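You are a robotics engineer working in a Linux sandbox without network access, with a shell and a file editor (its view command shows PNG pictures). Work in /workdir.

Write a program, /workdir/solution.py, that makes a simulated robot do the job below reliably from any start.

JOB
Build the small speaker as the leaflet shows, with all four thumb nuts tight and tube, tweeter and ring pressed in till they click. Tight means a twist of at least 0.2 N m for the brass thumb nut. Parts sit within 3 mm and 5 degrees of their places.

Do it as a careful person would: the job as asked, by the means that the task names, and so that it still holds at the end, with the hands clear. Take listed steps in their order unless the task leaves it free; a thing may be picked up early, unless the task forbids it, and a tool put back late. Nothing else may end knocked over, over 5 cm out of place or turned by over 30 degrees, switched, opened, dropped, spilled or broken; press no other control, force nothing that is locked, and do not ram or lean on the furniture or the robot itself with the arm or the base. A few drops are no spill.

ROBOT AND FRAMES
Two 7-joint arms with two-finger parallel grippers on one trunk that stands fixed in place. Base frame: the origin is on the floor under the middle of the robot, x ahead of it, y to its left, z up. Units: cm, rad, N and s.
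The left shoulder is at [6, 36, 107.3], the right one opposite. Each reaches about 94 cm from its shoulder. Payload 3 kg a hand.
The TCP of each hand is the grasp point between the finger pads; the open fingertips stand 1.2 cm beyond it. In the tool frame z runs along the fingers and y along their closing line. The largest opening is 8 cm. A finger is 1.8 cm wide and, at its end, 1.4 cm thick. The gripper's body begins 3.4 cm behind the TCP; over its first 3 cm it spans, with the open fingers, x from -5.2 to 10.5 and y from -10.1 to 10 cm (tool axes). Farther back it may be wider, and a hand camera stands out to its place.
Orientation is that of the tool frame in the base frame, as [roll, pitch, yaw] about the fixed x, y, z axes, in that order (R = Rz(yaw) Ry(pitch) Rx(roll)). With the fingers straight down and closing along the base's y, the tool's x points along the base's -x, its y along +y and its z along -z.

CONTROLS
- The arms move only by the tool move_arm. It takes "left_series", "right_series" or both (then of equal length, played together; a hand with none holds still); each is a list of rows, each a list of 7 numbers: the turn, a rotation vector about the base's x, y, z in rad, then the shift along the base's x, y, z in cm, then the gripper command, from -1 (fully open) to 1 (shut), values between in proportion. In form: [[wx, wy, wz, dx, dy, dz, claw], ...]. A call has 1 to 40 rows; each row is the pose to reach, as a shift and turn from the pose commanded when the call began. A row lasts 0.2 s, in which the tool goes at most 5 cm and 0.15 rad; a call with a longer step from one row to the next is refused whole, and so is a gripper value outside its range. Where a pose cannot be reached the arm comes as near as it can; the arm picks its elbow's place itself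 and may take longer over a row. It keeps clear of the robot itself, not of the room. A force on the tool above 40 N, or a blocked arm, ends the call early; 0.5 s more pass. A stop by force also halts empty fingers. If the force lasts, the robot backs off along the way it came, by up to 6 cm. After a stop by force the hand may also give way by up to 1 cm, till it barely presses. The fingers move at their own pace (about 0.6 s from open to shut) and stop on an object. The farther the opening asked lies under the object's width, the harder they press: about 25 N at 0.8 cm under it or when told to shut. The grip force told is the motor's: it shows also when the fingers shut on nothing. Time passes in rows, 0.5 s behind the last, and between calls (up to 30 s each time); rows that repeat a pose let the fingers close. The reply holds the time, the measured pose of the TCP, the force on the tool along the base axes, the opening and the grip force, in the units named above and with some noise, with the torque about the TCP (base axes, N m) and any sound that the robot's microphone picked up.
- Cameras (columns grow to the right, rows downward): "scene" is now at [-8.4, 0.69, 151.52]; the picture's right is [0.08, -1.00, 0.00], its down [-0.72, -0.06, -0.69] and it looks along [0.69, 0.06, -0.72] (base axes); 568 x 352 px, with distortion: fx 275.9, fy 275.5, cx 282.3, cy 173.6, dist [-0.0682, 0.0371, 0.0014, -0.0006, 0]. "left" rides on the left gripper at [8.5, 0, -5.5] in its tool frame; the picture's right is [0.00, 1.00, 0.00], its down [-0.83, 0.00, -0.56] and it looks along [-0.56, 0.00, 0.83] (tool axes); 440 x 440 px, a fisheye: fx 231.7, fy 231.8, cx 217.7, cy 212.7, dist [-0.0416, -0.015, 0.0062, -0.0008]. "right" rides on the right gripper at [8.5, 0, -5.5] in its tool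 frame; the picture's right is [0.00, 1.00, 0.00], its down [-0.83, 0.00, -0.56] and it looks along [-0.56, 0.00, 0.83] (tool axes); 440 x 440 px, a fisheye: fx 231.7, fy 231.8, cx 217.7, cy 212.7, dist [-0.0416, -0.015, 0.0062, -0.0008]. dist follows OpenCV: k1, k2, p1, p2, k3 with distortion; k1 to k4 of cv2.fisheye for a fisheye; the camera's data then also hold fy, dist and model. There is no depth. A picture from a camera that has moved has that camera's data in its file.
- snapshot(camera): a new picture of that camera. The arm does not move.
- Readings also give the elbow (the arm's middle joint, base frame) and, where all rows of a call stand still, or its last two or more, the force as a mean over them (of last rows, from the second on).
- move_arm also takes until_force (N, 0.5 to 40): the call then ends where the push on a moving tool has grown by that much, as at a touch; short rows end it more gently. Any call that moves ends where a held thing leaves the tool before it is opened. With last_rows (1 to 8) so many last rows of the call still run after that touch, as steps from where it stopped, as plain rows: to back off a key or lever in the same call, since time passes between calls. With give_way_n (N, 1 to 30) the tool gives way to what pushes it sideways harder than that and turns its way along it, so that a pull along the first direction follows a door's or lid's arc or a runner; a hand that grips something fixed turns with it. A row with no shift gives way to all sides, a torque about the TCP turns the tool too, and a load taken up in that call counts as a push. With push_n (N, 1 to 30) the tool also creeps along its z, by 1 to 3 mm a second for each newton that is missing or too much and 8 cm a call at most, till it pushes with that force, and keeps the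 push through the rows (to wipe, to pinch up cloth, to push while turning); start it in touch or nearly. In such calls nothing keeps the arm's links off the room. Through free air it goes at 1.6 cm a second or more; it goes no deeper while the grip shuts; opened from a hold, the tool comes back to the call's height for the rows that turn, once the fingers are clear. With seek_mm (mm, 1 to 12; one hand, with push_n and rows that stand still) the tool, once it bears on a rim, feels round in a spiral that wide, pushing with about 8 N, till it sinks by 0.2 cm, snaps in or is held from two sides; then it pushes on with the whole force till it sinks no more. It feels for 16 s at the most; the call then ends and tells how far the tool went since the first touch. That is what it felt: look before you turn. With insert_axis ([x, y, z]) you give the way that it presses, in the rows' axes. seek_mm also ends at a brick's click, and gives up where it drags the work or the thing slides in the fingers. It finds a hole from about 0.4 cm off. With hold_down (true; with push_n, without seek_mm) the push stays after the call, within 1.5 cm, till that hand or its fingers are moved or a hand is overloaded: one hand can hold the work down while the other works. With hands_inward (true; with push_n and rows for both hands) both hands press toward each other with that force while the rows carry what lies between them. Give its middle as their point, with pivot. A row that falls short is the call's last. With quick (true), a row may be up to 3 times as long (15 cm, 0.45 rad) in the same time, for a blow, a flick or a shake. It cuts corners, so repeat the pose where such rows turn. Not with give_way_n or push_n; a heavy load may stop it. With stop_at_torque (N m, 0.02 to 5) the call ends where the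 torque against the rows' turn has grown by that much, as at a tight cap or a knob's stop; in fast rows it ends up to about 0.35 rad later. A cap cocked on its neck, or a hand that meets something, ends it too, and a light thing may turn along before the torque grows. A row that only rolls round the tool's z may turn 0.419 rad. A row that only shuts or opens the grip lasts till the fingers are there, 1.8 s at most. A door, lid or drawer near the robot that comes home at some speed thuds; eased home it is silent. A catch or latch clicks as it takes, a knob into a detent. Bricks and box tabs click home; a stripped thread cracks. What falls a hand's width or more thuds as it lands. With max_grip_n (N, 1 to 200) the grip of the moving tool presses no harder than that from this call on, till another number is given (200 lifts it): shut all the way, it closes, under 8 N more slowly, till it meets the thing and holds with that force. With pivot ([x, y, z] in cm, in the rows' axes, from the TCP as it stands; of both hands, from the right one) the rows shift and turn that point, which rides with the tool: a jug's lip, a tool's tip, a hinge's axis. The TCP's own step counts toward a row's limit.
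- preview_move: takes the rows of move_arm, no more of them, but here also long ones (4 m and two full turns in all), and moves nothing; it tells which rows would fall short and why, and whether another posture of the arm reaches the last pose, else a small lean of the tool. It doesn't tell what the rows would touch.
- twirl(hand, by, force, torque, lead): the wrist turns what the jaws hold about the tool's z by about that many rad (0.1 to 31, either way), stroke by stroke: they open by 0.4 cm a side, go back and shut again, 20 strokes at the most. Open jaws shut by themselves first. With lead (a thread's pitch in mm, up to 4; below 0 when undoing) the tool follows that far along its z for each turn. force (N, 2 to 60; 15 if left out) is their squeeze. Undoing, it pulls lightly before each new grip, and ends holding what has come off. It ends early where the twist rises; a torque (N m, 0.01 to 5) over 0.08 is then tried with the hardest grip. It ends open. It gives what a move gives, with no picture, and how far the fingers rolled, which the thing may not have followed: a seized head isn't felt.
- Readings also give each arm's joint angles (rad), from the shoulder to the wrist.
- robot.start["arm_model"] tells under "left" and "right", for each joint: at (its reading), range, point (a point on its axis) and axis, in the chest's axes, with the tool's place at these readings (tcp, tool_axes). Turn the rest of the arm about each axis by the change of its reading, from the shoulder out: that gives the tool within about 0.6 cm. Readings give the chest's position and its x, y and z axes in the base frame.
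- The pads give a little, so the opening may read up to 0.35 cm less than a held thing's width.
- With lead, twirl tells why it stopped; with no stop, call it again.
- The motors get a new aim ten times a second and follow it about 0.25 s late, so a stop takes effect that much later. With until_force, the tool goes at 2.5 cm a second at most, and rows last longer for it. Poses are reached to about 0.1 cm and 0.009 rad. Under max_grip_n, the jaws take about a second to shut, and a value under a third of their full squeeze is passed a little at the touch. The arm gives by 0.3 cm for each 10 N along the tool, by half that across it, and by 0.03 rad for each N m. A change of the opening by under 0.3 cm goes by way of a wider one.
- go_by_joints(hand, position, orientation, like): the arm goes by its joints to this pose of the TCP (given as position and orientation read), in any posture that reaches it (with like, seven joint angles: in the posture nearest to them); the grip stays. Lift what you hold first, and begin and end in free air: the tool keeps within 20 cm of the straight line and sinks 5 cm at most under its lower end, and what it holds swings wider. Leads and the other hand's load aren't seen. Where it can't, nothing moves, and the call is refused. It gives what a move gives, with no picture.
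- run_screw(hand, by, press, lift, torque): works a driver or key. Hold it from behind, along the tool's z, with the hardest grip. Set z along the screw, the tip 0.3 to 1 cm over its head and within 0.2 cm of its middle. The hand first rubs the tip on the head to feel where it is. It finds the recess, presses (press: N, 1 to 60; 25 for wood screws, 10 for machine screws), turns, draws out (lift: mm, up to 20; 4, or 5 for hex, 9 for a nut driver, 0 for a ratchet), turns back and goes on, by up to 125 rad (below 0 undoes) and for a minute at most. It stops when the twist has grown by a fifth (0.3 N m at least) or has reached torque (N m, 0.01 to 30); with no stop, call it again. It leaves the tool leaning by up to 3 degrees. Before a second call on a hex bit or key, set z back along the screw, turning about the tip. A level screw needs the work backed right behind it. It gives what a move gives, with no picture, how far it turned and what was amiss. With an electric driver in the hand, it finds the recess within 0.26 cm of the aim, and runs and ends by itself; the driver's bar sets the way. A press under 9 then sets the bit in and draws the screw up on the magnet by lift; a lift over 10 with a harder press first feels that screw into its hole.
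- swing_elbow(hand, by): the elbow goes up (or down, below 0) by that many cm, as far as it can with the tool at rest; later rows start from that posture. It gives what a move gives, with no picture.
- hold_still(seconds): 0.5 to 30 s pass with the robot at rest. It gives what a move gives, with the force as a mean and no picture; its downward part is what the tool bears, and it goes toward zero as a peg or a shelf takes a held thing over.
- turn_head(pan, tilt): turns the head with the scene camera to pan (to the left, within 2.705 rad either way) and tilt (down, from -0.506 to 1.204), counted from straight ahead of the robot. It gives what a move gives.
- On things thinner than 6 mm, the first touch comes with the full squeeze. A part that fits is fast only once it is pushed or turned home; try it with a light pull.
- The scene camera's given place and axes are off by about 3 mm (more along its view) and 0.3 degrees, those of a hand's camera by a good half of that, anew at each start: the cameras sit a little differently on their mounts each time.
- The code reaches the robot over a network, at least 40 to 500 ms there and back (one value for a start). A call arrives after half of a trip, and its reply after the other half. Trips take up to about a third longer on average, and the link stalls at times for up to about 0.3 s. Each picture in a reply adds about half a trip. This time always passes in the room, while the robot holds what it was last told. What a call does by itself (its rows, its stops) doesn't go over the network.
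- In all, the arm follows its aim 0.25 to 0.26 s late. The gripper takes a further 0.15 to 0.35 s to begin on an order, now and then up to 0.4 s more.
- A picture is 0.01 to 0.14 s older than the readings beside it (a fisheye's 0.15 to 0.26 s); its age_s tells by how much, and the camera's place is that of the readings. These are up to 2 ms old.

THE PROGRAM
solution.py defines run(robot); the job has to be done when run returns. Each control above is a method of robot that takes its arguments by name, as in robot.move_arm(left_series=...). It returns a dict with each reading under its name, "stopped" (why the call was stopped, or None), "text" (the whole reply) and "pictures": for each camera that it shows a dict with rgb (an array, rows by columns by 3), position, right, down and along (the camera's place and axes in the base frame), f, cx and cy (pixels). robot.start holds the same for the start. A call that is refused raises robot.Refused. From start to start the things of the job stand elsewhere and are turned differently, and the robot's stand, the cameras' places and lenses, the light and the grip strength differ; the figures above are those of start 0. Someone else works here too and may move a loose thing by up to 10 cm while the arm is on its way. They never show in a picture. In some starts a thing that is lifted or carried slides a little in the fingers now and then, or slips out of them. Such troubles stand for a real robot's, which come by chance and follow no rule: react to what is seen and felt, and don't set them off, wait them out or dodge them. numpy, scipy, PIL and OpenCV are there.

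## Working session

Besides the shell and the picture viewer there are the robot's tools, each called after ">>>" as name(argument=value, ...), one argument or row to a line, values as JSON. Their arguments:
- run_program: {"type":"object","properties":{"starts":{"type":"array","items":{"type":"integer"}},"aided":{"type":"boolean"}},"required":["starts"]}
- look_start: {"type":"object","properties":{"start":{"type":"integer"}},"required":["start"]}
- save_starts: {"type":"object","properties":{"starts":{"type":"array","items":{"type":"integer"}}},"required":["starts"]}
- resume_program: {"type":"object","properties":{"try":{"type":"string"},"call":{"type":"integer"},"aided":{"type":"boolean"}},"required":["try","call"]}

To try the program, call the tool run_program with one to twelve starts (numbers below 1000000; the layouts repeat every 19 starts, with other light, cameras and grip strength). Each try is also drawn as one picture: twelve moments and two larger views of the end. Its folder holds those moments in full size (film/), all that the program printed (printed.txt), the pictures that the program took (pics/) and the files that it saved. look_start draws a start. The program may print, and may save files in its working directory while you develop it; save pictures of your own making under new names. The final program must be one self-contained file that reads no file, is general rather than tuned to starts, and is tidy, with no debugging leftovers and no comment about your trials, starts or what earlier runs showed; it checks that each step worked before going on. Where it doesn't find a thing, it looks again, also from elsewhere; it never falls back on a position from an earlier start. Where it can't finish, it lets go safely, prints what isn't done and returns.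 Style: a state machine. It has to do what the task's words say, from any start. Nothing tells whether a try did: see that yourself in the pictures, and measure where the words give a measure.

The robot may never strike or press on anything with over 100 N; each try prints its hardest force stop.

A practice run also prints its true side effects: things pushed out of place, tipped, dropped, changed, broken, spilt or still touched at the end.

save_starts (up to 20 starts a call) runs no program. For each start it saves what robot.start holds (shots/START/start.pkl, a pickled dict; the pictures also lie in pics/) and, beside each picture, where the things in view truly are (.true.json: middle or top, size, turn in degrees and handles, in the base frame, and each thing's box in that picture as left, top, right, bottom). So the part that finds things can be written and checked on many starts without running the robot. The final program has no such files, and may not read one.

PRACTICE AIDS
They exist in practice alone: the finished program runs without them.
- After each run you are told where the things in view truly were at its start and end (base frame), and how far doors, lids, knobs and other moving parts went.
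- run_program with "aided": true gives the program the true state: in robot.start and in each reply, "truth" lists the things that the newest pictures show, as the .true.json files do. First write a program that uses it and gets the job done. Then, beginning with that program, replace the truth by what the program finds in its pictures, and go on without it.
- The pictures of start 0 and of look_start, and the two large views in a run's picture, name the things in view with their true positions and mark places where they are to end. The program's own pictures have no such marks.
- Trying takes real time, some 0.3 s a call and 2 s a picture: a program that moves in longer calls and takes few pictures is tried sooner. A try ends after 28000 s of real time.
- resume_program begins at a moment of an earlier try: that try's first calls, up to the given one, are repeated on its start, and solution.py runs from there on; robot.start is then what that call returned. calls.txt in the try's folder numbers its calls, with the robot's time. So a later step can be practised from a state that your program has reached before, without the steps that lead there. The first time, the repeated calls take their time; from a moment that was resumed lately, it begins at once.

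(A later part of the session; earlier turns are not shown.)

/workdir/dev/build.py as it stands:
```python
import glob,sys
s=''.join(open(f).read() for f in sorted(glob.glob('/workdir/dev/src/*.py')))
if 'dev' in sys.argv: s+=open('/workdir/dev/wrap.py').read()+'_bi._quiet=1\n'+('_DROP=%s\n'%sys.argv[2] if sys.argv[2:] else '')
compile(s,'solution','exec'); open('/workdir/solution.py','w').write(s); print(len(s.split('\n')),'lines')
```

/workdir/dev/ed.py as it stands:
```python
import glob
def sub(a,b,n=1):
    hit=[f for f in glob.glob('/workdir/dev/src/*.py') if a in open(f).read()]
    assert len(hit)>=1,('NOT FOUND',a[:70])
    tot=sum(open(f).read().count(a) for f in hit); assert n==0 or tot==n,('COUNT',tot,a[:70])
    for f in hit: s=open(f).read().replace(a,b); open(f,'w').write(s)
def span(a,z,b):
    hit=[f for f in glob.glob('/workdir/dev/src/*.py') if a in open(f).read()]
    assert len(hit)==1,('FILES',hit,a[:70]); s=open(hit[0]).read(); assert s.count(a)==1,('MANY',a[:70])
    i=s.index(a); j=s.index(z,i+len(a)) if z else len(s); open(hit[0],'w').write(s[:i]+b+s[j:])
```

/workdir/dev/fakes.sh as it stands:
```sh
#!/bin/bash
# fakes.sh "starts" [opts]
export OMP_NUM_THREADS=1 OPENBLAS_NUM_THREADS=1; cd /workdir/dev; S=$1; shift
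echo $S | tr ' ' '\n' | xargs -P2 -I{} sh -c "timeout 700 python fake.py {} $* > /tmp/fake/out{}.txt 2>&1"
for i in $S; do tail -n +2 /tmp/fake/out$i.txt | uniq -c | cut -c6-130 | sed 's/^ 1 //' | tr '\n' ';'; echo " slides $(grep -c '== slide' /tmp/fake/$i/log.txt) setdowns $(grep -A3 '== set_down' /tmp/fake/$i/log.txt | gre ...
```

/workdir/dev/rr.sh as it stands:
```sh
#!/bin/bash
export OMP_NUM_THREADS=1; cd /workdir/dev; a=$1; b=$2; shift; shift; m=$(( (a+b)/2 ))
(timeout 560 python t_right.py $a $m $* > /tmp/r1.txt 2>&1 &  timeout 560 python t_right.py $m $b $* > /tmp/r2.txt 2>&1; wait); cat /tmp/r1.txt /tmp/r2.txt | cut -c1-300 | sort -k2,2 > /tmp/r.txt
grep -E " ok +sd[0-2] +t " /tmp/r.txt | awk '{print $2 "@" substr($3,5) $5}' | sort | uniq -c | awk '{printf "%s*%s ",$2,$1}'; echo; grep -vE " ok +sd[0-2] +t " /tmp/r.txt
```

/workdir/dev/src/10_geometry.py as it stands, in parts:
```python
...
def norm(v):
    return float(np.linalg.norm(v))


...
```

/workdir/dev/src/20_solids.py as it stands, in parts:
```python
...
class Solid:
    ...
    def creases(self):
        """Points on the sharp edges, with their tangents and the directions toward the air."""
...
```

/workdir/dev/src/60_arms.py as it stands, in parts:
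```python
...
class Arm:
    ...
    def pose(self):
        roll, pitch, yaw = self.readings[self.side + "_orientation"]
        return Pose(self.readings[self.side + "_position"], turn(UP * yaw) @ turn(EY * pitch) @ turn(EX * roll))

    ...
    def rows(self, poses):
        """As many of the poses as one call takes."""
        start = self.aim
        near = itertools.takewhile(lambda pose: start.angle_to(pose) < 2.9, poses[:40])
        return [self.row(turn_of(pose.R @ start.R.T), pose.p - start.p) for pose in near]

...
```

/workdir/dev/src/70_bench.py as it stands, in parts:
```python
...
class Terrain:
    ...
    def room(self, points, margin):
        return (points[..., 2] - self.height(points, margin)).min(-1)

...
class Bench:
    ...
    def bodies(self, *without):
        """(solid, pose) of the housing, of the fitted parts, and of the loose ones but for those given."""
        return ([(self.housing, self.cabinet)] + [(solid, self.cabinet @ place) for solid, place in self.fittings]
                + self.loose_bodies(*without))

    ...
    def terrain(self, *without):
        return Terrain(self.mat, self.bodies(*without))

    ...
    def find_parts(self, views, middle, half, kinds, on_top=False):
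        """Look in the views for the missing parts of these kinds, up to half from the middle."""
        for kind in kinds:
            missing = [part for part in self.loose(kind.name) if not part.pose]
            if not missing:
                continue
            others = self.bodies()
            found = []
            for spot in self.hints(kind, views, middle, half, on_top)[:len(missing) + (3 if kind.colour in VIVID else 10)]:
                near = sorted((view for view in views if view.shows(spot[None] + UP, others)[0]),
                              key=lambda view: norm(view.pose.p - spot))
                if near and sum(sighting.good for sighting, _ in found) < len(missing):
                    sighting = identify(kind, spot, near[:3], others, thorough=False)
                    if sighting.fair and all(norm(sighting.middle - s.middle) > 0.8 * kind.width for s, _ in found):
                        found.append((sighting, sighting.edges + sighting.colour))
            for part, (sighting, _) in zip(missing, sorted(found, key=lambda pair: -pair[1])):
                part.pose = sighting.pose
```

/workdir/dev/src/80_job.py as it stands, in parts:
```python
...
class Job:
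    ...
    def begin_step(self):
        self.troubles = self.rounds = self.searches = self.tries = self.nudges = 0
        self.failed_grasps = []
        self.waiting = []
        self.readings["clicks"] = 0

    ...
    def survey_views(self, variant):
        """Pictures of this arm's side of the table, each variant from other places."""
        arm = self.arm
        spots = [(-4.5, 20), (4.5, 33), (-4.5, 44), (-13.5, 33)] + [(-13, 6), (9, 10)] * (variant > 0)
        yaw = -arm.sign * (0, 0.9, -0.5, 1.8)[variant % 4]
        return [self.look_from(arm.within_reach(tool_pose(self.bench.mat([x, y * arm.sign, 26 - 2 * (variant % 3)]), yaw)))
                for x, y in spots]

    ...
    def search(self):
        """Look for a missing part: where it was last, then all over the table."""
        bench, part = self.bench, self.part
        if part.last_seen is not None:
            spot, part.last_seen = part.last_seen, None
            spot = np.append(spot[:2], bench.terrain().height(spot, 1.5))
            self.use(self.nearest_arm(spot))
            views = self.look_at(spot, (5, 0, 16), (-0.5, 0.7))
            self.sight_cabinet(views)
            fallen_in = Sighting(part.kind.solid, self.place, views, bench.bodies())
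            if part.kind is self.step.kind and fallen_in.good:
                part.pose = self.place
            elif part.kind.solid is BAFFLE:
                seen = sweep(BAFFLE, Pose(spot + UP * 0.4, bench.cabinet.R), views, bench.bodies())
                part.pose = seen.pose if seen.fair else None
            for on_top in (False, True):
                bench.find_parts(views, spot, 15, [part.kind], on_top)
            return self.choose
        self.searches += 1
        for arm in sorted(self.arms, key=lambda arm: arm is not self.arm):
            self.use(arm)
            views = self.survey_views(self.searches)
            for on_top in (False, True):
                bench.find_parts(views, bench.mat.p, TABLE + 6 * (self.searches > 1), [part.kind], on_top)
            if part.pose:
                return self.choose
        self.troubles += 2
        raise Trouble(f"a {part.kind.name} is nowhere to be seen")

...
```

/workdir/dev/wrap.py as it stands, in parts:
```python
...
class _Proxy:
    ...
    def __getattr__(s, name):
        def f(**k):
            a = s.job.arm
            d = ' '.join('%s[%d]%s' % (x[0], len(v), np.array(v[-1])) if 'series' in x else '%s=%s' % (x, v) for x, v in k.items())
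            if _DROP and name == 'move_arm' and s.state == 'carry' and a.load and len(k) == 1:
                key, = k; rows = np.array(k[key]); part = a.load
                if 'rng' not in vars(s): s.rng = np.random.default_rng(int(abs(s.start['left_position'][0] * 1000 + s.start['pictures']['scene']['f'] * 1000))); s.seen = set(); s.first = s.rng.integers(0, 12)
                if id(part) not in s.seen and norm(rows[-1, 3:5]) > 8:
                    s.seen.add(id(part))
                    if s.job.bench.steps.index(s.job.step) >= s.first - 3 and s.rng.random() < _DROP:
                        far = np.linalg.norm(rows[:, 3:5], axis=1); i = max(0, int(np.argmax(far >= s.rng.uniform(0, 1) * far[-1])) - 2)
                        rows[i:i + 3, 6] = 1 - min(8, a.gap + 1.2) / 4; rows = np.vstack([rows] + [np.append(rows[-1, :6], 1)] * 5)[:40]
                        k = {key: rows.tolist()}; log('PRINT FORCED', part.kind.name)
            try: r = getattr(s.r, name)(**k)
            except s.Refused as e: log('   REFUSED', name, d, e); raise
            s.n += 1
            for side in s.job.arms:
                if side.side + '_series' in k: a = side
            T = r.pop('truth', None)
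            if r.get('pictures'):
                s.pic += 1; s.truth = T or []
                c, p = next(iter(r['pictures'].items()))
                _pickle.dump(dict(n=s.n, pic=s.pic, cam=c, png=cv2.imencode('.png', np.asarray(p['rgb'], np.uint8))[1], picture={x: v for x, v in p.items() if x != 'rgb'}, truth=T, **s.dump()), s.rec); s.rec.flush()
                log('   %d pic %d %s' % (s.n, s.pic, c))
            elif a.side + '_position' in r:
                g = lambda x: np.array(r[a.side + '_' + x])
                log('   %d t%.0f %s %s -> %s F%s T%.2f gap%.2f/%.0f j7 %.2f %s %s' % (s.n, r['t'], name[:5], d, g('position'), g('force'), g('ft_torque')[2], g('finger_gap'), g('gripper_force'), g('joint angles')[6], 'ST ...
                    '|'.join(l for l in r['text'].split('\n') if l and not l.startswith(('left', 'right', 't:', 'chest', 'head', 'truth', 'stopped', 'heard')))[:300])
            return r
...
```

```bash
cd /workdir/dev; python - <<'E'
from ed import *
sub('''            others = self.bodies()
            found = []
''','''            others, ground = self.bodies(), self.terrain()
            found = []
''')
sub('''                    if sighting.fair and all(norm(sighting.middle - s.middle) > 0.8 * kind.width for s, _ in found):
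''','''                    outline = sighting.pose(kind.solid.creases[0])
                    borne = ground.room(outline, 1) < 1.5 and ground.room(outline, -1) > -1.5
                    if sighting.fair and borne and all(norm(sighting.middle - s.middle) > 0.8 * kind.width for s, _ in found):
''')
sub('''        if part.last_seen is not None:
            spot, part.last_seen''','''        self.searches += 1
        if part.last_seen is not None and self.searches % 3:
            spot, part.last_seen''')
sub('''        self.searches += 1
        for arm in sorted''','''        self.surveys += 1
        for arm in sorted''')
sub('self.survey_views(self.searches)','self.survey_views(self.surveys)')
sub('(self.searches > 1)','(self.surveys > 1)')
sub('self.searches = self.tries','self.searches = self.surveys = self.tries')
s=open('wrap.py').read().replace("rows = np.vstack([rows] + [np.append(rows[-1, :6], 1)] * 5)[:40]","rows = rows[:i + 3]; rows = np.vstack([rows] + [np.append(rows[-1, :6], 1)] * 6)[:40]"); open('wrap.py','w').write(s)
E
grep -B7 -A2 -m1 "touch brass" /tmp/fake/2/log.txt | sed -E 's/ +/ /g' | cut -c1-150; grep -c "touch brass" /tmp/fake/2/log.txt;  DROP=0.35 ./fakes.sh "2 4"; python build.py dev 0.3
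```

```text
 379 t689 move_ r[16][-0. -0. -2.06 -0.01 -0.04 -0. 1. ] push_n=4 -> [71.93 -0.7 86.18] F[0 0 0] T0.00 gap2.31/25 j7 2.45 
 380 t690 move_ r[9][0. 0. 0. 0. 0. 0.9 1. ] until_force=8 -> [71.93 -0.7 86.18] F[0 0 0] T0.00 gap2.31/25 j7 2.45 STOP the force on the tool changed 
 381 t691 move_ r[1][0. 0. 0. 0. 0. 0. 0.2] -> [71.93 -0.7 86.18] F[0 0 0] T0.00 gap3.21/0 j7 2.45 
 382 t692 move_ r[1][-0. -0. 0. -0. 0.02 0. 0.2 ] -> [71.92 -0.68 86.18] F[0 0 0] T0.00 gap3.21/0 j7 2.45 
== spin_nut [right front nut] t692 cpu74
 383 t696 move_ r[15][ 0. 0. 4.9 0. 0. -0.08 0.16] max_grip_n=200 -> [71.92 -0.68 86.1 ] F[0 0 0] T0.00 gap3.35/0 j7 -2.45 
 384 t699 move_ r[14][-0. -0. -4.9 0. 0. 0. 1. ] max_grip_n=15 stop_at_torque=0.12 -> [71.92 -0.68 86.1 ] F[0 0 0] T0.00 gap2.31/25 j7 2.45 
 !! touch brass thumb nut
 !! touch brass thumb nut
 !! touch brass thumb nut
38
right gasket: the gasket slipped out of the fingers;right gasket: the fingers did not get around the woofer;right gasket: the woofer is not where it was;right front nut: the nut slipped out of the fingers;tube: the tube slipped out of the fingers;The speaker is built.;t 1288 calls 664 pics 135 cpu 124 mem 253;2 warn [] loose []; slides 12 setdowns pad gasket woofer nut 
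right gasket: the gasket slipped out of the fingers;left gasket: the gasket slipped out of the fingers;left front nut: the nut slipped out of the fingers;left rear nut: the nut slipped out of the fingers;tube: the tube slipped out of the fingers;tweeter: the tweeter slipped out of the fingers;The speaker is built.;t 1117 calls 589 pics 121 cpu 97 mem 254;4 warn [] loose []; slides 3 setdowns woofer nut nut 
2112 lines
```

>>> run_program(
  starts=[21,22,26,28,31,36,39,24,25,29,32,35],
  aided=true,
)

```text
start 21: the program ran to its end; ended at 1360 s after 638 calls; force stops 0; side effects: none; picture: runs/026_start21/film.png
truly, at the start (base frame, cm): open speaker cabinet middle [81.5, 7.3, 79.3], turned -90.0 degrees; crossover board middle [58.9, 46.6, 74.5], turned 121.0 degrees; speaker baffle middle [64.0, 7.3, 74.9], turned -90.0 degrees; damping pad middle [71.4, 32.3, 75.0], turned 179.0 degrees; fibre gasket middle [82.5, 39.8, 74.6], turned -90.0 degrees; small woofer middle [83.0, 28.8, 76.0], turned -87.0 degrees; damping pad middle [72.9, -12.5, 75.0], turned -72.0 degrees; fibre gasket middle [82.5, -25.2, 74.6], turned -90.0 degrees; small woofer middle [83.0, -14.2, 76.0], turned -93.0 degrees; brass thumb nut middle [60.4, 39.5, 74.5], turned 133.0 degrees; brass thumb nut middle [69.5, 25.4, 74.5], turned 150.0 degrees; brass thumb nut middle [55.1, -30.7, 73.7], turned -101.0 degrees; brass thumb nut middle [60.7, -34.8, 73.7], turned 28.0 degrees; dome tweeter middle [69.5, -34.6, 74.8], turned 103.0 degrees; waveguide ring middle [70.8, -24.6, 74.4], turned -46.0 degrees; bass tube middle [68.9, 48.7, 75.2], turned 139.0 degrees
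truly, at the end (base frame, cm): open speaker cabinet middle [76.7, -4.5, 79.3], turned -89.0 degrees; speaker baffle middle [76.6, -4.6, 82.2], turned -89.0 degrees; fibre gasket middle [76.4, 3.9, 82.8], turned -89.0 degrees; small woofer middle [76.4, 3.9, 81.8], turned -89.0 degrees; fibre gasket middle [76.8, -13.1, 82.8], turned -89.0 degrees; small woofer middle [76.8, -13.1, 81.8], turned -89.0 degrees; brass thumb nut middle [72.4, 3.9, 84.6], turned 104.0 degrees; brass thumb nut middle [80.6, 4.1, 84.6], turned -169.0 degrees; brass thumb nut middle [81.0, -12.9, 84.6], turned 102.0 degrees; brass thumb nut middle [72.8, -13.1, 84.6], turned 131.0 degrees; dome tweeter middle [79.0, -4.5, 83.0], turned 93.0 degrees; waveguide ring middle [79.0, -4.5, 84.3], turned -83.0 degrees; bass tube middle [73.7, -4.7, 81.4], turned 137.0 degrees
The speaker is built.

start 22: the program ran to its end; ended at 1357 s after 666 calls; force stops 0; side effects: none; picture: runs/026_start22/film.png
truly, at the start (base frame, cm): open speaker cabinet middle [81.5, 2.3, 79.3], turned -90.0 degrees; crossover board middle [86.8, 43.6, 73.9], turned -6.0 degrees; speaker baffle middle [64.0, 2.3, 74.9], turned -90.0 degrees; damping pad middle [72.1, 31.1, 75.0], turned 141.0 degrees; fibre gasket middle [82.5, 34.8, 74.6], turned -90.0 degrees; small woofer middle [73.7, 22.8, 76.0], turned 94.0 degrees; damping pad middle [67.8, -19.3, 75.0], turned 109.0 degrees; fibre gasket middle [82.5, -30.2, 74.6], turned -90.0 degrees; small woofer middle [84.1, -22.1, 76.0], turned 82.0 degrees; brass thumb nut middle [56.8, 21.3, 74.5], turned -1.0 degrees; brass thumb nut middle [58.9, 43.8, 73.7], turned 109.0 degrees; brass thumb nut middle [55.7, -22.3, 74.1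], turned -14.0 degrees; brass thumb nut middle [56.7, -31.1, 74.5], turned -76.0 degrees; dome tweeter middle [68.8, -35.6, 75.6], turned -3.0 degrees; waveguide ring middle [83.1, -38.0, 73.6], turned -19.0 degrees; bass tube middle [58.4, 37.0, 76.0], turned -127.0 degrees
truly, at the end (base frame, cm): open speaker cabinet middle [77.0, 12.6, 79.3], turned -90.0 degrees; crossover board middle [77.1, 12.6, 76.3], turned -90.0 degrees; speaker baffle middle [77.1, 12.7, 82.2], turned -90.0 degrees; fibre gasket middle [77.1, 21.2, 82.8], turned -90.0 degrees; small woofer middle [77.1, 21.2, 81.8], turned 90.0 degrees; fibre gasket middle [77.0, 4.2, 82.8], turned -90.0 degrees; small woofer middle [77.1, 4.2, 81.8], turned 90.0 degrees; brass thumb nut middle [81.2, 21.1, 84.6], turned 51.0 degrees; brass thumb nut middle [73.0, 21.1, 84.6], turned 170.0 degrees; brass thumb nut middle [81.1, 4.1, 84.6], turned -16.0 degrees; brass thumb nut middle [72.9, 4.1, 84.6], turned 113.0 degrees; dome tweeter middle [79.5, 12.7, 83.0], turned 81.0 degrees; waveguide ring middle [79.5, 12.7, 84.3], turned 125.0 degrees; bass tube middle [74.2, 12.7, 81.4], turned -34.0 degrees
The speaker is built.

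start 26: the program ran to its end; ended at 1117 s after 552 calls; force stops 0; side effects: none; picture: runs/026_start26/film.png
truly, at the start (base frame, cm): open speaker cabinet middle [71.5, -2.7, 79.3], turned -90.0 degrees; crossover board middle [61.0, 39.2, 74.3], turned -130.0 degrees; speaker baffle middle [54.0, -2.7, 74.9], turned -90.0 degrees; damping pad middle [49.9, 17.0, 75.0], turned 70.0 degrees; fibre gasket middle [72.5, 29.8, 74.6], turned -90.0 degrees; small woofer middle [70.6, 21.2, 76.0], turned 108.0 degrees; damping pad middle [51.3, -23.7, 75.0], turned -5.0 degrees; fibre gasket middle [72.5, -35.2, 74.6], turned -90.0 degrees; small woofer middle [69.2, -23.9, 76.0], turned -56.0 degrees; brass thumb nut middle [54.4, 28.3, 74.5], turned 120.0 degrees; brass thumb nut middle [68.4, 38.5, 73.7], turned 31.0 degrees; brass thumb nut middle [45.1, -29.4, 73.7], turned -11.0 degrees; brass thumb nut middle [56.3, -38.5, 74.5], turned -108.0 degrees; dome tweeter middle [71.6, -44.2, 74.8], turned 19.0 degrees; waveguide ring middle [51.5, -44.8, 73.6], turned -132.0 degrees; bass tube middle [74.4, 39.4, 75.2], turned 176.0 degrees
truly, at the end (base frame, cm): open speaker cabinet middle [67.3, 10.1, 79.3], turned -95.0 degrees; speaker baffle middle [67.4, 10.2, 82.2], turned -95.0 degrees; fibre gasket middle [68.1, 18.6, 82.8], turned -95.0 degrees; small woofer middle [68.1, 18.6, 81.8], turned 85.0 degrees; fibre gasket middle [66.6, 1.7, 82.8], turned -95.0 degrees; small woofer middle [66.5, 1.7, 81.8], turned -95.0 degrees; brass thumb nut middle [72.2, 18.2, 84.6], turned -172.0 degrees; brass thumb nut middle [64.0, 18.9, 84.6], turned 88.0 degrees; brass thumb nut middle [70.6, 1.2, 84.6], turned -173.0 degrees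; brass thumb nut middle [62.4, 2.0, 84.6], turned 75.0 degrees; dome tweeter middle [69.8, 9.9, 83.0], turned 29.0 degrees; waveguide ring middle [69.8, 9.9, 84.3], turned -67.0 degrees; bass tube middle [64.5, 10.4, 81.4], turned 161.0 degrees
The speaker is built.

start 28: the program ran to its end; ended at 250 s after 107 calls; force stops 0; side effects: none; picture: runs/026_start28/film.png
truly, at the start (base frame, cm): open speaker cabinet middle [71.5, -7.7, 79.3], turned -90.0 degrees; crossover board middle [57.9, 22.9, 74.7], turned 95.0 degrees; speaker baffle middle [54.0, -7.7, 74.9], turned -90.0 degrees; damping pad middle [48.5, 11.6, 75.0], turned 159.0 degrees; fibre gasket middle [72.5, 24.8, 74.6], turned -90.0 degrees; small woofer middle [82.3, 22.8, 76.0], turned 179.0 degrees; damping pad middle [61.8, -27.6, 75.0], turned 19.0 degrees; fibre gasket middle [72.5, -40.2, 74.6], turned -90.0 degrees; small woofer middle [76.7, -31.0, 76.0], turned -109.0 degrees; brass thumb nut middle [63.7, 34.6, 73.7], turned 30.0 degrees; brass thumb nut middle [52.8, 34.7, 73.7], turned 131.0 degrees; brass thumb nut middle [59.2, -39.4, 74.5], turned 80.0 degrees; brass thumb nut middle [48.0, -31.4, 74.5], turned 149.0 degrees; dome tweeter middle [63.4, -49.6, 74.8], turned 15.0 degrees; waveguide ring middle [47.8, -42.0, 74.4], turned -84.0 degrees; bass tube middle [60.8, 12.6, 76.0], turned 147.0 degrees
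truly, at the end (base frame, cm): open speaker cabinet middle [71.5, -7.7, 79.3], turned -90.0 degrees; crossover board middle [70.4, -2.6, 75.9], turned 24.0 degrees; speaker baffle middle [54.0, -7.7, 74.9], turned -90.0 degrees; damping pad middle [48.5, 11.6, 75.0], turned 159.0 degrees; fibre gasket middle [72.5, 24.8, 74.6], turned -90.0 degrees; small woofer middle [82.3, 22.8, 76.0], turned 179.0 degrees; damping pad middle [61.8, -27.6, 75.0], turned 19.0 degrees; fibre gasket middle [72.5, -40.2, 74.6], turned -90.0 degrees; small woofer middle [76.7, -31.0, 76.0], turned -109.0 degrees; brass thumb nut middle [63.7, 34.6, 73.7], turned 30.0 degrees; brass thumb nut middle [52.8, 34.7, 73.7], turned 131.0 degrees; brass thumb nut middle [59.2, -39.4, 74.5], turned 80.0 degrees; brass thumb nut middle [48.0, -31.4, 74.5], turned 149.0 degrees; dome tweeter middle [63.4, -49.6, 74.8], turned 15.0 degrees; waveguide ring middle [47.8, -42.0, 74.4], turned -84.0 degrees; bass tube middle [60.8, 12.6, 76.0], turned 147.0 degrees
Not done: board, left pad, right pad, ba

start 31: the program ran to its end; ended at 758 s after 319 calls; force stops 0; side effects: none; picture: runs/026_start31/film.png
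truly, at the start (base frame, cm): open speaker cabinet middle [81.5, 2.3, 79.3], turned -90.0 degrees; crossover board middle [69.0, 37.5, 74.7], turned -70.0 degrees; speaker baffle middle [64.0, 2.3, 74.9], turned -90.0 degrees; damping pad middle [69.2, 22.6, 75.0], turned 67.0 degrees; fibre gasket middle [82.5, 34.8, 74.6], turned -90.0 degrees; small woofer middle [83.0, 23.8, 76.0], turned -87.0 degrees; damping pad middle [75.6, -16.4, 75.0], turned -89.0 degrees; fibre gasket middle [82.5, -30.2, 74.6], turned -90.0 degrees; small woofer middle [86.3, -20.7, 76.0], turned -2.0 degrees; brass thumb nut middle [60.3, 36.5, 74.5], turned -66.0 degrees; brass thumb nut middle [57.4, 44.3, 73.7], turned 50.0 degrees; brass thumb nut middle [62.3, -22.3, 74.5], turned 77.0 degrees; brass thumb nut middle [55.8, -26.5, 74.1], turned -55.0 degrees; dome tweeter middle [63.2, -39.0, 74.8], turned 132.0 degrees; waveguide ring middle [70.5, -40.8, 73.6], turned -86.0 degrees; bass tube middle [77.9, 44.8, 75.2], turned -164.0 degrees
truly, at the end (base frame, cm): open speaker cabinet middle [81.5, -0.6, 79.3], turned -89.0 degrees; crossover board middle [69.7, 31.1, 74.7], turned 120.0 degrees; speaker baffle middle [64.0, 2.3, 74.9], turned -90.0 degrees; damping pad middle [68.4, 23.3, 75.0], turned 72.0 degrees; fibre gasket middle [82.5, 34.8, 74.6], turned -90.0 degrees; small woofer middle [83.0, 23.8, 76.0], turned -87.0 degrees; damping pad middle [69.9, -28.3, 75.0], turned 180.0 degrees; fibre gasket middle [82.5, -30.2, 74.6], turned -90.0 degrees; small woofer middle [86.3, -20.7, 76.0], turned -2.0 degrees; brass thumb nut middle [59.0, 31.5, 74.5], turned -62.0 degrees; brass thumb nut middle [57.4, 44.3, 73.7], turned 50.0 degrees; brass thumb nut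 middle [62.3, -22.3, 74.5], turned 77.0 degrees; brass thumb nut middle [55.8, -26.5, 74.1], turned -55.0 degrees; dome tweeter middle [63.2, -39.0, 74.8], turned 132.0 degrees; waveguide ring middle [70.5, -40.8, 73.6], turned -86.0 degrees; bass tube middle [77.9, 44.8, 75.2], turned -164.0 degrees
Not done: board, left pad, right pad, ba

start 36: the program ran to its end; ended at 1585 s after 650 calls; force stops 0; side effects: none; picture: runs/026_start36/film.png
truly, at the start (base frame, cm): open speaker cabinet middle [76.5, -12.7, 79.3], turned -90.0 degrees; crossover board middle [81.6, 28.6, 74.4], turned 144.0 degrees; speaker baffle middle [59.0, -12.7, 74.9], turned -90.0 degrees; damping pad middle [61.6, 30.2, 74.2], turned 8.0 degrees; fibre gasket middle [77.5, 19.8, 74.6], turned -90.0 degrees; small woofer middle [78.0, 8.8, 76.0], turned -87.0 degrees; damping pad middle [66.7, -37.7, 75.0], turned -116.0 degrees; fibre gasket middle [77.5, -45.2, 74.6], turned -90.0 degrees; small woofer middle [81.2, -38.0, 76.0], turned 92.0 degrees; brass thumb nut middle [57.3, 17.7, 74.5], turned 102.0 degrees; brass thumb nut middle [52.8, 10.5, 74.5], turned -37.0 degrees; brass thumb nut middle [61.2, -55.0, 73.7], turned -4.0 degrees; brass thumb nut middle [70.8, -53.9, 73.7], turned 55.0 degrees; dome tweeter middle [55.0, -32.5, 75.6], turned -168.0 degrees; waveguide ring middle [57.6, -44.3, 74.4], turned 35.0 degrees; bass tube middle [73.5, 30.0, 75.2], turned -107.0 degrees
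truly, at the end (base frame, cm): open speaker cabinet middle [71.5, 2.0, 79.3], turned -88.0 degrees; speaker baffle middle [71.5, 2.0, 82.2], turned -88.0 degrees; fibre gasket middle [71.1, 10.4, 82.8], turned -88.0 degrees; small woofer middle [71.1, 10.5, 81.8], turned -87.0 degrees; fibre gasket middle [71.9, -6.5, 82.8], turned -88.0 degrees; small woofer middle [71.9, -6.4, 81.8], turned 92.0 degrees; brass thumb nut middle [67.1, 10.3, 84.6], turned 155.0 degrees; brass thumb nut middle [75.3, 10.7, 84.6], turned 168.0 degrees; brass thumb nut middle [67.8, -6.6, 84.6], turned -117.0 degrees; brass thumb nut middle [76.0, -6.3, 84.6], turned -13.0 degrees; dome tweeter middle [73.9, 2.1, 83.0], turned -161.0 degrees; waveguide ring middle [73.9, 2.1, 84.3], turned 113.0 degrees; bass tube middle [68.6, 1.8, 81.4], turned -38.0 degrees
The speaker is built.

start 39: the program ran to its end; ended at 1349 s after 618 calls; force stops 0; side effects: none; picture: runs/026_start39/film.png
truly, at the start (base frame, cm): open speaker cabinet middle [81.5, -7.7, 79.3], turned -90.0 degrees; crossover board middle [59.9, 33.4, 74.4], turned -29.0 degrees; speaker baffle middle [64.0, -7.7, 74.9], turned -90.0 degrees; damping pad middle [72.2, 23.6, 75.0], turned -90.0 degrees; fibre gasket middle [82.5, 24.8, 74.6], turned -90.0 degrees; small woofer middle [86.5, 14.7, 76.0], turned -106.0 degrees; damping pad middle [71.7, -29.1, 75.0], turned -139.0 degrees; fibre gasket middle [82.5, -40.2, 74.6], turned -90.0 degrees; small woofer middle [86.5, -30.5, 76.0], turned 75.0 degrees; brass thumb nut middle [54.9, -0.6, 73.7], turned -7.0 degrees; brass thumb nut middle [74.1, 31.7, 74.2], turned 6.0 degrees; brass thumb nut middle [74.0, -50.3, 73.7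], turned 54.0 degrees; brass thumb nut middle [58.2, -44.5, 74.5], turned 67.0 degrees; dome tweeter middle [61.1, -51.0, 74.8], turned -14.0 degrees; waveguide ring middle [72.8, -39.3, 74.4], turned -91.0 degrees; bass tube middle [86.0, 34.2, 75.2], turned -87.0 degrees
truly, at the end (base frame, cm): open speaker cabinet middle [77.0, -14.1, 79.3], turned -88.0 degrees; speaker baffle middle [76.9, -14.2, 82.2], turned -89.0 degrees; fibre gasket middle [76.8, -5.7, 82.8], turned -89.0 degrees; small woofer middle [76.8, -5.7, 81.8], turned -89.0 degrees; small woofer middle [77.2, -22.6, 81.8], turned -89.0 degrees; brass thumb nut middle [80.8, -5.5, 84.6], turned 164.0 degrees; brass thumb nut middle [72.6, -5.7, 84.6], turned -156.0 degrees; brass thumb nut middle [73.1, -22.7, 84.6], turned -59.0 degrees; brass thumb nut middle [81.3, -22.5, 84.6], turned -75.0 degrees; dome tweeter middle [79.3, -14.1, 83.0], turned 10.0 degrees; waveguide ring middle [79.3, -14.1, 84.3], turned 150.0 degrees; bass tube middle [74.0, -14.2, 81.4], turned -146.0 degrees
The speaker is built.

start 24: the program ran to its end; ended at 1546 s after 665 calls; force stops 0; side effects: none; picture: runs/026_start24/film.png
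truly, at the start (base frame, cm): open speaker cabinet middle [80.6, -4.5, 79.3], turned -89.0 degrees; crossover board middle [63.6, 39.9, 73.9], turned -160.0 degrees; speaker baffle middle [63.1, -4.6, 74.9], turned -89.0 degrees; damping pad middle [69.4, 14.4, 75.0], turned 168.0 degrees; fibre gasket middle [81.3, 28.0, 74.6], turned -89.0 degrees; small woofer middle [81.9, 17.0, 76.0], turned -86.0 degrees; damping pad middle [72.0, -40.4, 75.0], turned -10.0 degrees; fibre gasket middle [81.9, -37.0, 74.6], turned -89.0 degrees; small woofer middle [79.8, -26.3, 76.0], turned -175.0 degrees; brass thumb nut middle [76.0, 34.5, 74.0], turned 30.0 degrees; brass thumb nut middle [55.9, 22.9, 74.5], turned 18.0 degrees; brass thumb nut middle [55.2, -37.2, 74.1], turned 84.0 degrees; brass thumb nut middle [73.6, -33.5, 74.5], turned -75.0 degrees; dome tweeter middle [57.6, -22.8, 75.6], turned -102.0 degrees; waveguide ring middle [66.5, -27.3, 74.4], turned -114.0 degrees; bass tube middle [81.9, 38.8, 74.6], turned -164.0 degrees
truly, at the end (base frame, cm): open speaker cabinet middle [75.7, -4.6, 79.3], turned -86.0 degrees; speaker baffle middle [75.8, -4.5, 82.2], turned -86.0 degrees; fibre gasket middle [75.1, 4.0, 82.8], turned -86.0 degrees; small woofer middle [75.1, 4.0, 81.8], turned -86.0 degrees; fibre gasket middle [76.4, -13.0, 82.8], turned -86.0 degrees; small woofer middle [76.4, -13.1, 81.8], turned 94.0 degrees; brass thumb nut middle [79.2, 4.2, 84.6], turned -174.0 degrees; brass thumb nut middle [71.0, 3.6, 84.6], turned 107.0 degrees; brass thumb nut middle [72.3, -13.4, 84.6], turned -113.0 degrees; brass thumb nut middle [80.4, -12.8, 84.6], turned 64.0 degrees; dome tweeter middle [78.2, -4.3, 83.0], turned -130.0 degrees;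 waveguide ring middle [78.2, -4.3, 84.3], turned -132.0 degrees; bass tube middle [72.9, -4.7, 81.4], turned -71.0 degrees
The speaker is built.

start 25: the program ran to its end; ended at 1294 s after 601 calls; force stops 0; side effects: none; picture: runs/026_start25/film.png
truly, at the start (base frame, cm): open speaker cabinet middle [81.5, -2.7, 79.3], turned -90.0 degrees; crossover board middle [60.9, 30.8, 74.7], turned -74.0 degrees; speaker baffle middle [64.0, -2.7, 74.9], turned -90.0 degrees; damping pad middle [65.5, 18.3, 75.0], turned 104.0 degrees; fibre gasket middle [82.5, 29.8, 74.6], turned -90.0 degrees; small woofer middle [83.0, 18.8, 76.0], turned -87.0 degrees; damping pad middle [60.4, -36.5, 75.0], turned -100.0 degrees; fibre gasket middle [82.5, -35.2, 74.6], turned -90.0 degrees; small woofer middle [83.0, -24.2, 76.0], turned -93.0 degrees; brass thumb nut middle [55.7, 22.4, 74.1], turned 97.0 degrees; brass thumb nut middle [60.5, 40.6, 73.7], turned -162.0 degrees; brass thumb nut middle [73.3, -23.4, 74.5], turned 89.0 degrees; brass thumb nut middle [60.2, -43.6, 73.7], turned 125.0 degrees; dome tweeter middle [86.8, -44.0, 74.8], turned -152.0 degrees; waveguide ring middle [69.4, -37.8, 74.4], turned 152.0 degrees; bass tube middle [81.9, 39.4, 75.2], turned -99.0 degrees
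truly, at the end (base frame, cm): open speaker cabinet middle [76.7, -6.8, 79.3], turned -91.0 degrees; crossover board middle [76.7, -6.7, 76.3], turned -91.0 degrees; speaker baffle middle [76.7, -6.8, 82.2], turned -91.0 degrees; fibre gasket middle [76.9, 1.7, 82.8], turned -91.0 degrees; small woofer middle [76.9, 1.7, 81.8], turned -91.0 degrees; fibre gasket middle [76.5, -15.3, 82.8], turned -92.0 degrees; small woofer middle [76.5, -15.3, 81.8], turned -91.0 degrees; brass thumb nut middle [81.0, 1.6, 84.6], turned -23.0 degrees; brass thumb nut middle [72.8, 1.8, 84.6], turned -24.0 degrees; brass thumb nut middle [80.6, -15.4, 84.6], turned -161.0 degrees; brass thumb nut middle [72.4, -15.1, 84.6], turned 0.0 degrees; dome tweeter middle [79.1, -6.8, 83.0], turned 131.0 degrees; waveguide ring middle [79.1, -6.8, 84.3], turned 147.0 degrees; bass tube middle [73.8, -6.7, 81.4], turned -103.0 degrees
The speaker is built.

start 29: the program ran to its end; ended at 1305 s after 662 calls; force stops 0; side effects: speaker guide is still touched; picture: runs/026_start29/film.png
truly, at the start (base frame, cm): open speaker cabinet middle [76.5, -2.7, 79.3], turned -90.0 degrees; crossover board middle [65.7, 29.5, 74.7], turned -4.0 degrees; speaker baffle middle [59.0, -2.7, 74.9], turned -90.0 degrees; damping pad middle [69.0, 37.9, 74.7], turned 43.0 degrees; fibre gasket middle [77.5, 29.8, 74.6], turned -90.0 degrees; small woofer middle [78.0, 18.8, 76.0], turned -87.0 degrees; damping pad middle [64.1, -29.2, 75.0], turned -62.0 degrees; fibre gasket middle [77.5, -35.2, 74.6], turned -90.0 degrees; small woofer middle [78.0, -24.2, 76.0], turned -93.0 degrees; brass thumb nut middle [56.5, 39.5, 73.7], turned -135.0 degrees; brass thumb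 nut middle [55.5, 26.2, 74.5], turned 19.0 degrees; brass thumb nut middle [50.6, -33.1, 74.0], turned 150.0 degrees; brass thumb nut middle [66.5, -46.0, 73.7], turned -151.0 degrees; dome tweeter middle [66.0, -40.1, 75.6], turned -88.0 degrees; waveguide ring middle [56.5, -45.3, 73.6], turned 174.0 degrees; bass tube middle [67.1, 22.3, 76.0], turned 17.0 degrees
truly, at the end (base frame, cm): open speaker cabinet middle [71.4, -8.3, 79.3], turned -89.0 degrees; crossover board middle [71.5, -8.3, 76.3], turned 91.0 degrees; speaker baffle middle [71.4, -8.4, 82.2], turned -89.0 degrees; fibre gasket middle [71.2, 0.2, 82.8], turned -89.0 degrees; small woofer middle [71.2, 0.1, 81.8], turned -89.0 degrees; fibre gasket middle [71.5, -16.9, 82.8], turned -89.0 degrees; small woofer middle [71.5, -16.8, 81.8], turned -89.0 degrees; brass thumb nut middle [67.2, 0.1, 84.6], turned -31.0 degrees; brass thumb nut middle [75.4, 0.3, 84.6], turned 60.0 degrees; brass thumb nut middle [75.7, -16.7, 84.6], turned 36.0 degrees; brass thumb nut middle [67.5, -16.9, 84.6], turned 96.0 degrees; dome tweeter middle [73.8, -8.4, 83.0], turned -81.0 degrees; waveguide ring middle [56.2, -31.5, 85.3], turned -126.0 degrees; bass tube middle [68.5, -8.4, 81.4], turned 21.0 degrees; grey work board middle [69.5, -2.7, 73.7], turned -90.0 degrees
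Not done: ring

start 32: the program ran to its end; ended at 1312 s after 627 calls; force stops 0; side effects: none; picture: runs/026_start32/film.png
truly, at the start (base frame, cm): open speaker cabinet middle [76.5, 2.3, 79.3], turned -90.0 degrees; crossover board middle [60.3, 31.5, 74.7], turned -75.0 degrees; speaker baffle middle [59.0, 2.3, 74.9], turned -90.0 degrees; damping pad middle [62.8, 22.8, 75.0], turned 143.0 degrees; fibre gasket middle [77.5, 34.8, 74.6], turned -90.0 degrees; small woofer middle [81.1, 24.1, 76.0], turned 99.0 degrees; damping pad middle [53.9, -38.7, 74.7], turned 32.0 degrees; fibre gasket middle [77.5, -30.2, 74.6], turned -90.0 degrees; small woofer middle [78.0, -19.2, 76.0], turned -93.0 degrees; brass thumb nut middle [71.5, 28.0, 74.5], turned 2.0 degrees; brass thumb nut middle [62.1, 41.3, 74.0], turned 8.0 degrees; brass thumb nut middle [83.8, -38.8, 73.7], turned 0.0 degrees; brass thumb nut middle [88.9, -26.7, 74.2], turned 97.0 degrees; dome tweeter middle [65.5, -37.8, 75.1], turned -68.0 degrees; waveguide ring middle [65.5, -24.2, 74.4], turned -35.0 degrees; bass tube middle [54.2, 43.9, 75.2], turned 162.0 degrees
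truly, at the end (base frame, cm): open speaker cabinet middle [71.4, 4.6, 79.3], turned -91.0 degrees; speaker baffle middle [71.5, 4.7, 82.2], turned -91.0 degrees; fibre gasket middle [71.6, 13.1, 82.8], turned -91.0 degrees; small woofer middle [71.5, 13.2, 81.8], turned 89.0 degrees; fibre gasket middle [71.3, -3.8, 82.8], turned -91.0 degrees; small woofer middle [71.3, -3.8, 81.8], turned -91.0 degrees; brass thumb nut middle [75.6, 13.1, 84.6], turned 113.0 degrees; brass thumb nut middle [67.4, 13.2, 84.6], turned -50.0 degrees; brass thumb nut middle [67.1, -3.8, 84.6], turned 144.0 degrees; brass thumb nut middle [75.3, -3.9, 84.6], turned 9.0 degrees; dome tweeter middle [73.9, 4.7, 83.0], turned -42.0 degrees; waveguide ring middle [73.9, 4.7, 84.3], turned -36.0 degrees; bass tube middle [68.6, 4.7, 81.4], turned 161.0 degrees
truly, parts that move: seventh cooler louvre turns from 0 (shut) to 35 (open) degrees: 0 at the start, 0 to 0 on the way, 0 at the end
The speaker is built.

start 35: the program ran to its end; ended at 1248 s after 613 calls; force stops 0; side effects: none; picture: runs/026_start35/film.png
truly, at the start (base frame, cm): open speaker cabinet middle [76.2, 5.5, 79.3], turned -91.0 degrees; crossover board middle [66.3, 41.5, 74.7], turned 156.0 degrees; speaker baffle middle [58.7, 5.7, 74.9], turned -91.0 degrees; damping pad middle [64.9, 27.1, 75.0], turned -95.0 degrees; fibre gasket middle [77.5, 38.0, 74.6], turned -91.0 degrees; small woofer middle [77.9, 27.0, 76.0], turned -88.0 degrees; damping pad middle [64.5, -15.9, 75.0], turned -87.0 degrees; fibre gasket middle [76.9, -27.0, 74.6], turned -91.0 degrees; small woofer middle [77.5, -16.0, 76.0], turned -94.0 degrees; brass thumb nut middle [55.2, 33.9, 74.5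], turned 39.0 degrees; brass thumb nut middle [59.4, -29.9, 74.5], turned 77.0 degrees; brass thumb nut middle [54.5, -26.2, 74.5], turned 146.0 degrees; dome tweeter middle [64.7, -24.8, 75.6], turned -179.0 degrees; waveguide ring middle [52.5, -33.1, 74.2], turned -111.0 degrees; bass tube middle [58.6, 41.6, 76.0], turned 135.0 degrees; grey work board middle [69.2, 5.6, 73.7], turned -91.0 degrees
truly, at the end (base frame, cm): open speaker cabinet middle [71.1, 4.5, 79.3], turned -92.0 degrees; speaker baffle middle [71.1, 4.6, 82.2], turned -92.0 degrees; fibre gasket middle [71.4, 13.1, 82.8], turned -92.0 degrees; small woofer middle [71.3, 13.1, 81.8], turned -92.0 degrees; fibre gasket middle [70.7, -3.9, 82.8], turned -92.0 degrees; small woofer middle [70.7, -3.9, 81.8], turned -92.0 degrees; brass thumb nut middle [75.5, 12.9, 84.6], turned -1.0 degrees; brass thumb nut middle [67.3, 13.2, 84.6], turned 76.0 degrees; brass thumb nut middle [66.7, -3.8, 84.6], turned -120.0 degrees; brass thumb nut middle [74.9, -4.1, 84.6], turned -56.0 degrees; dome tweeter middle [73.5, 4.5, 83.0], turned 157.0 degrees; waveguide ring middle [73.5, 4.5, 84.3], turned -16.0 degrees; bass tube middle [68.2, 4.7, 81.4], turned 135.0 degrees
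truly, parts that move: cooler speed button slides from 0 (shut) to 1 (open) mm: -0 at the start, -0 to -0 on the way, -0 at the end; cooler power button slides from 0 (shut) to 1 (open) mm: -0 at the start, -0 to -0 on the way, -0 at the end
The speaker is built.
```

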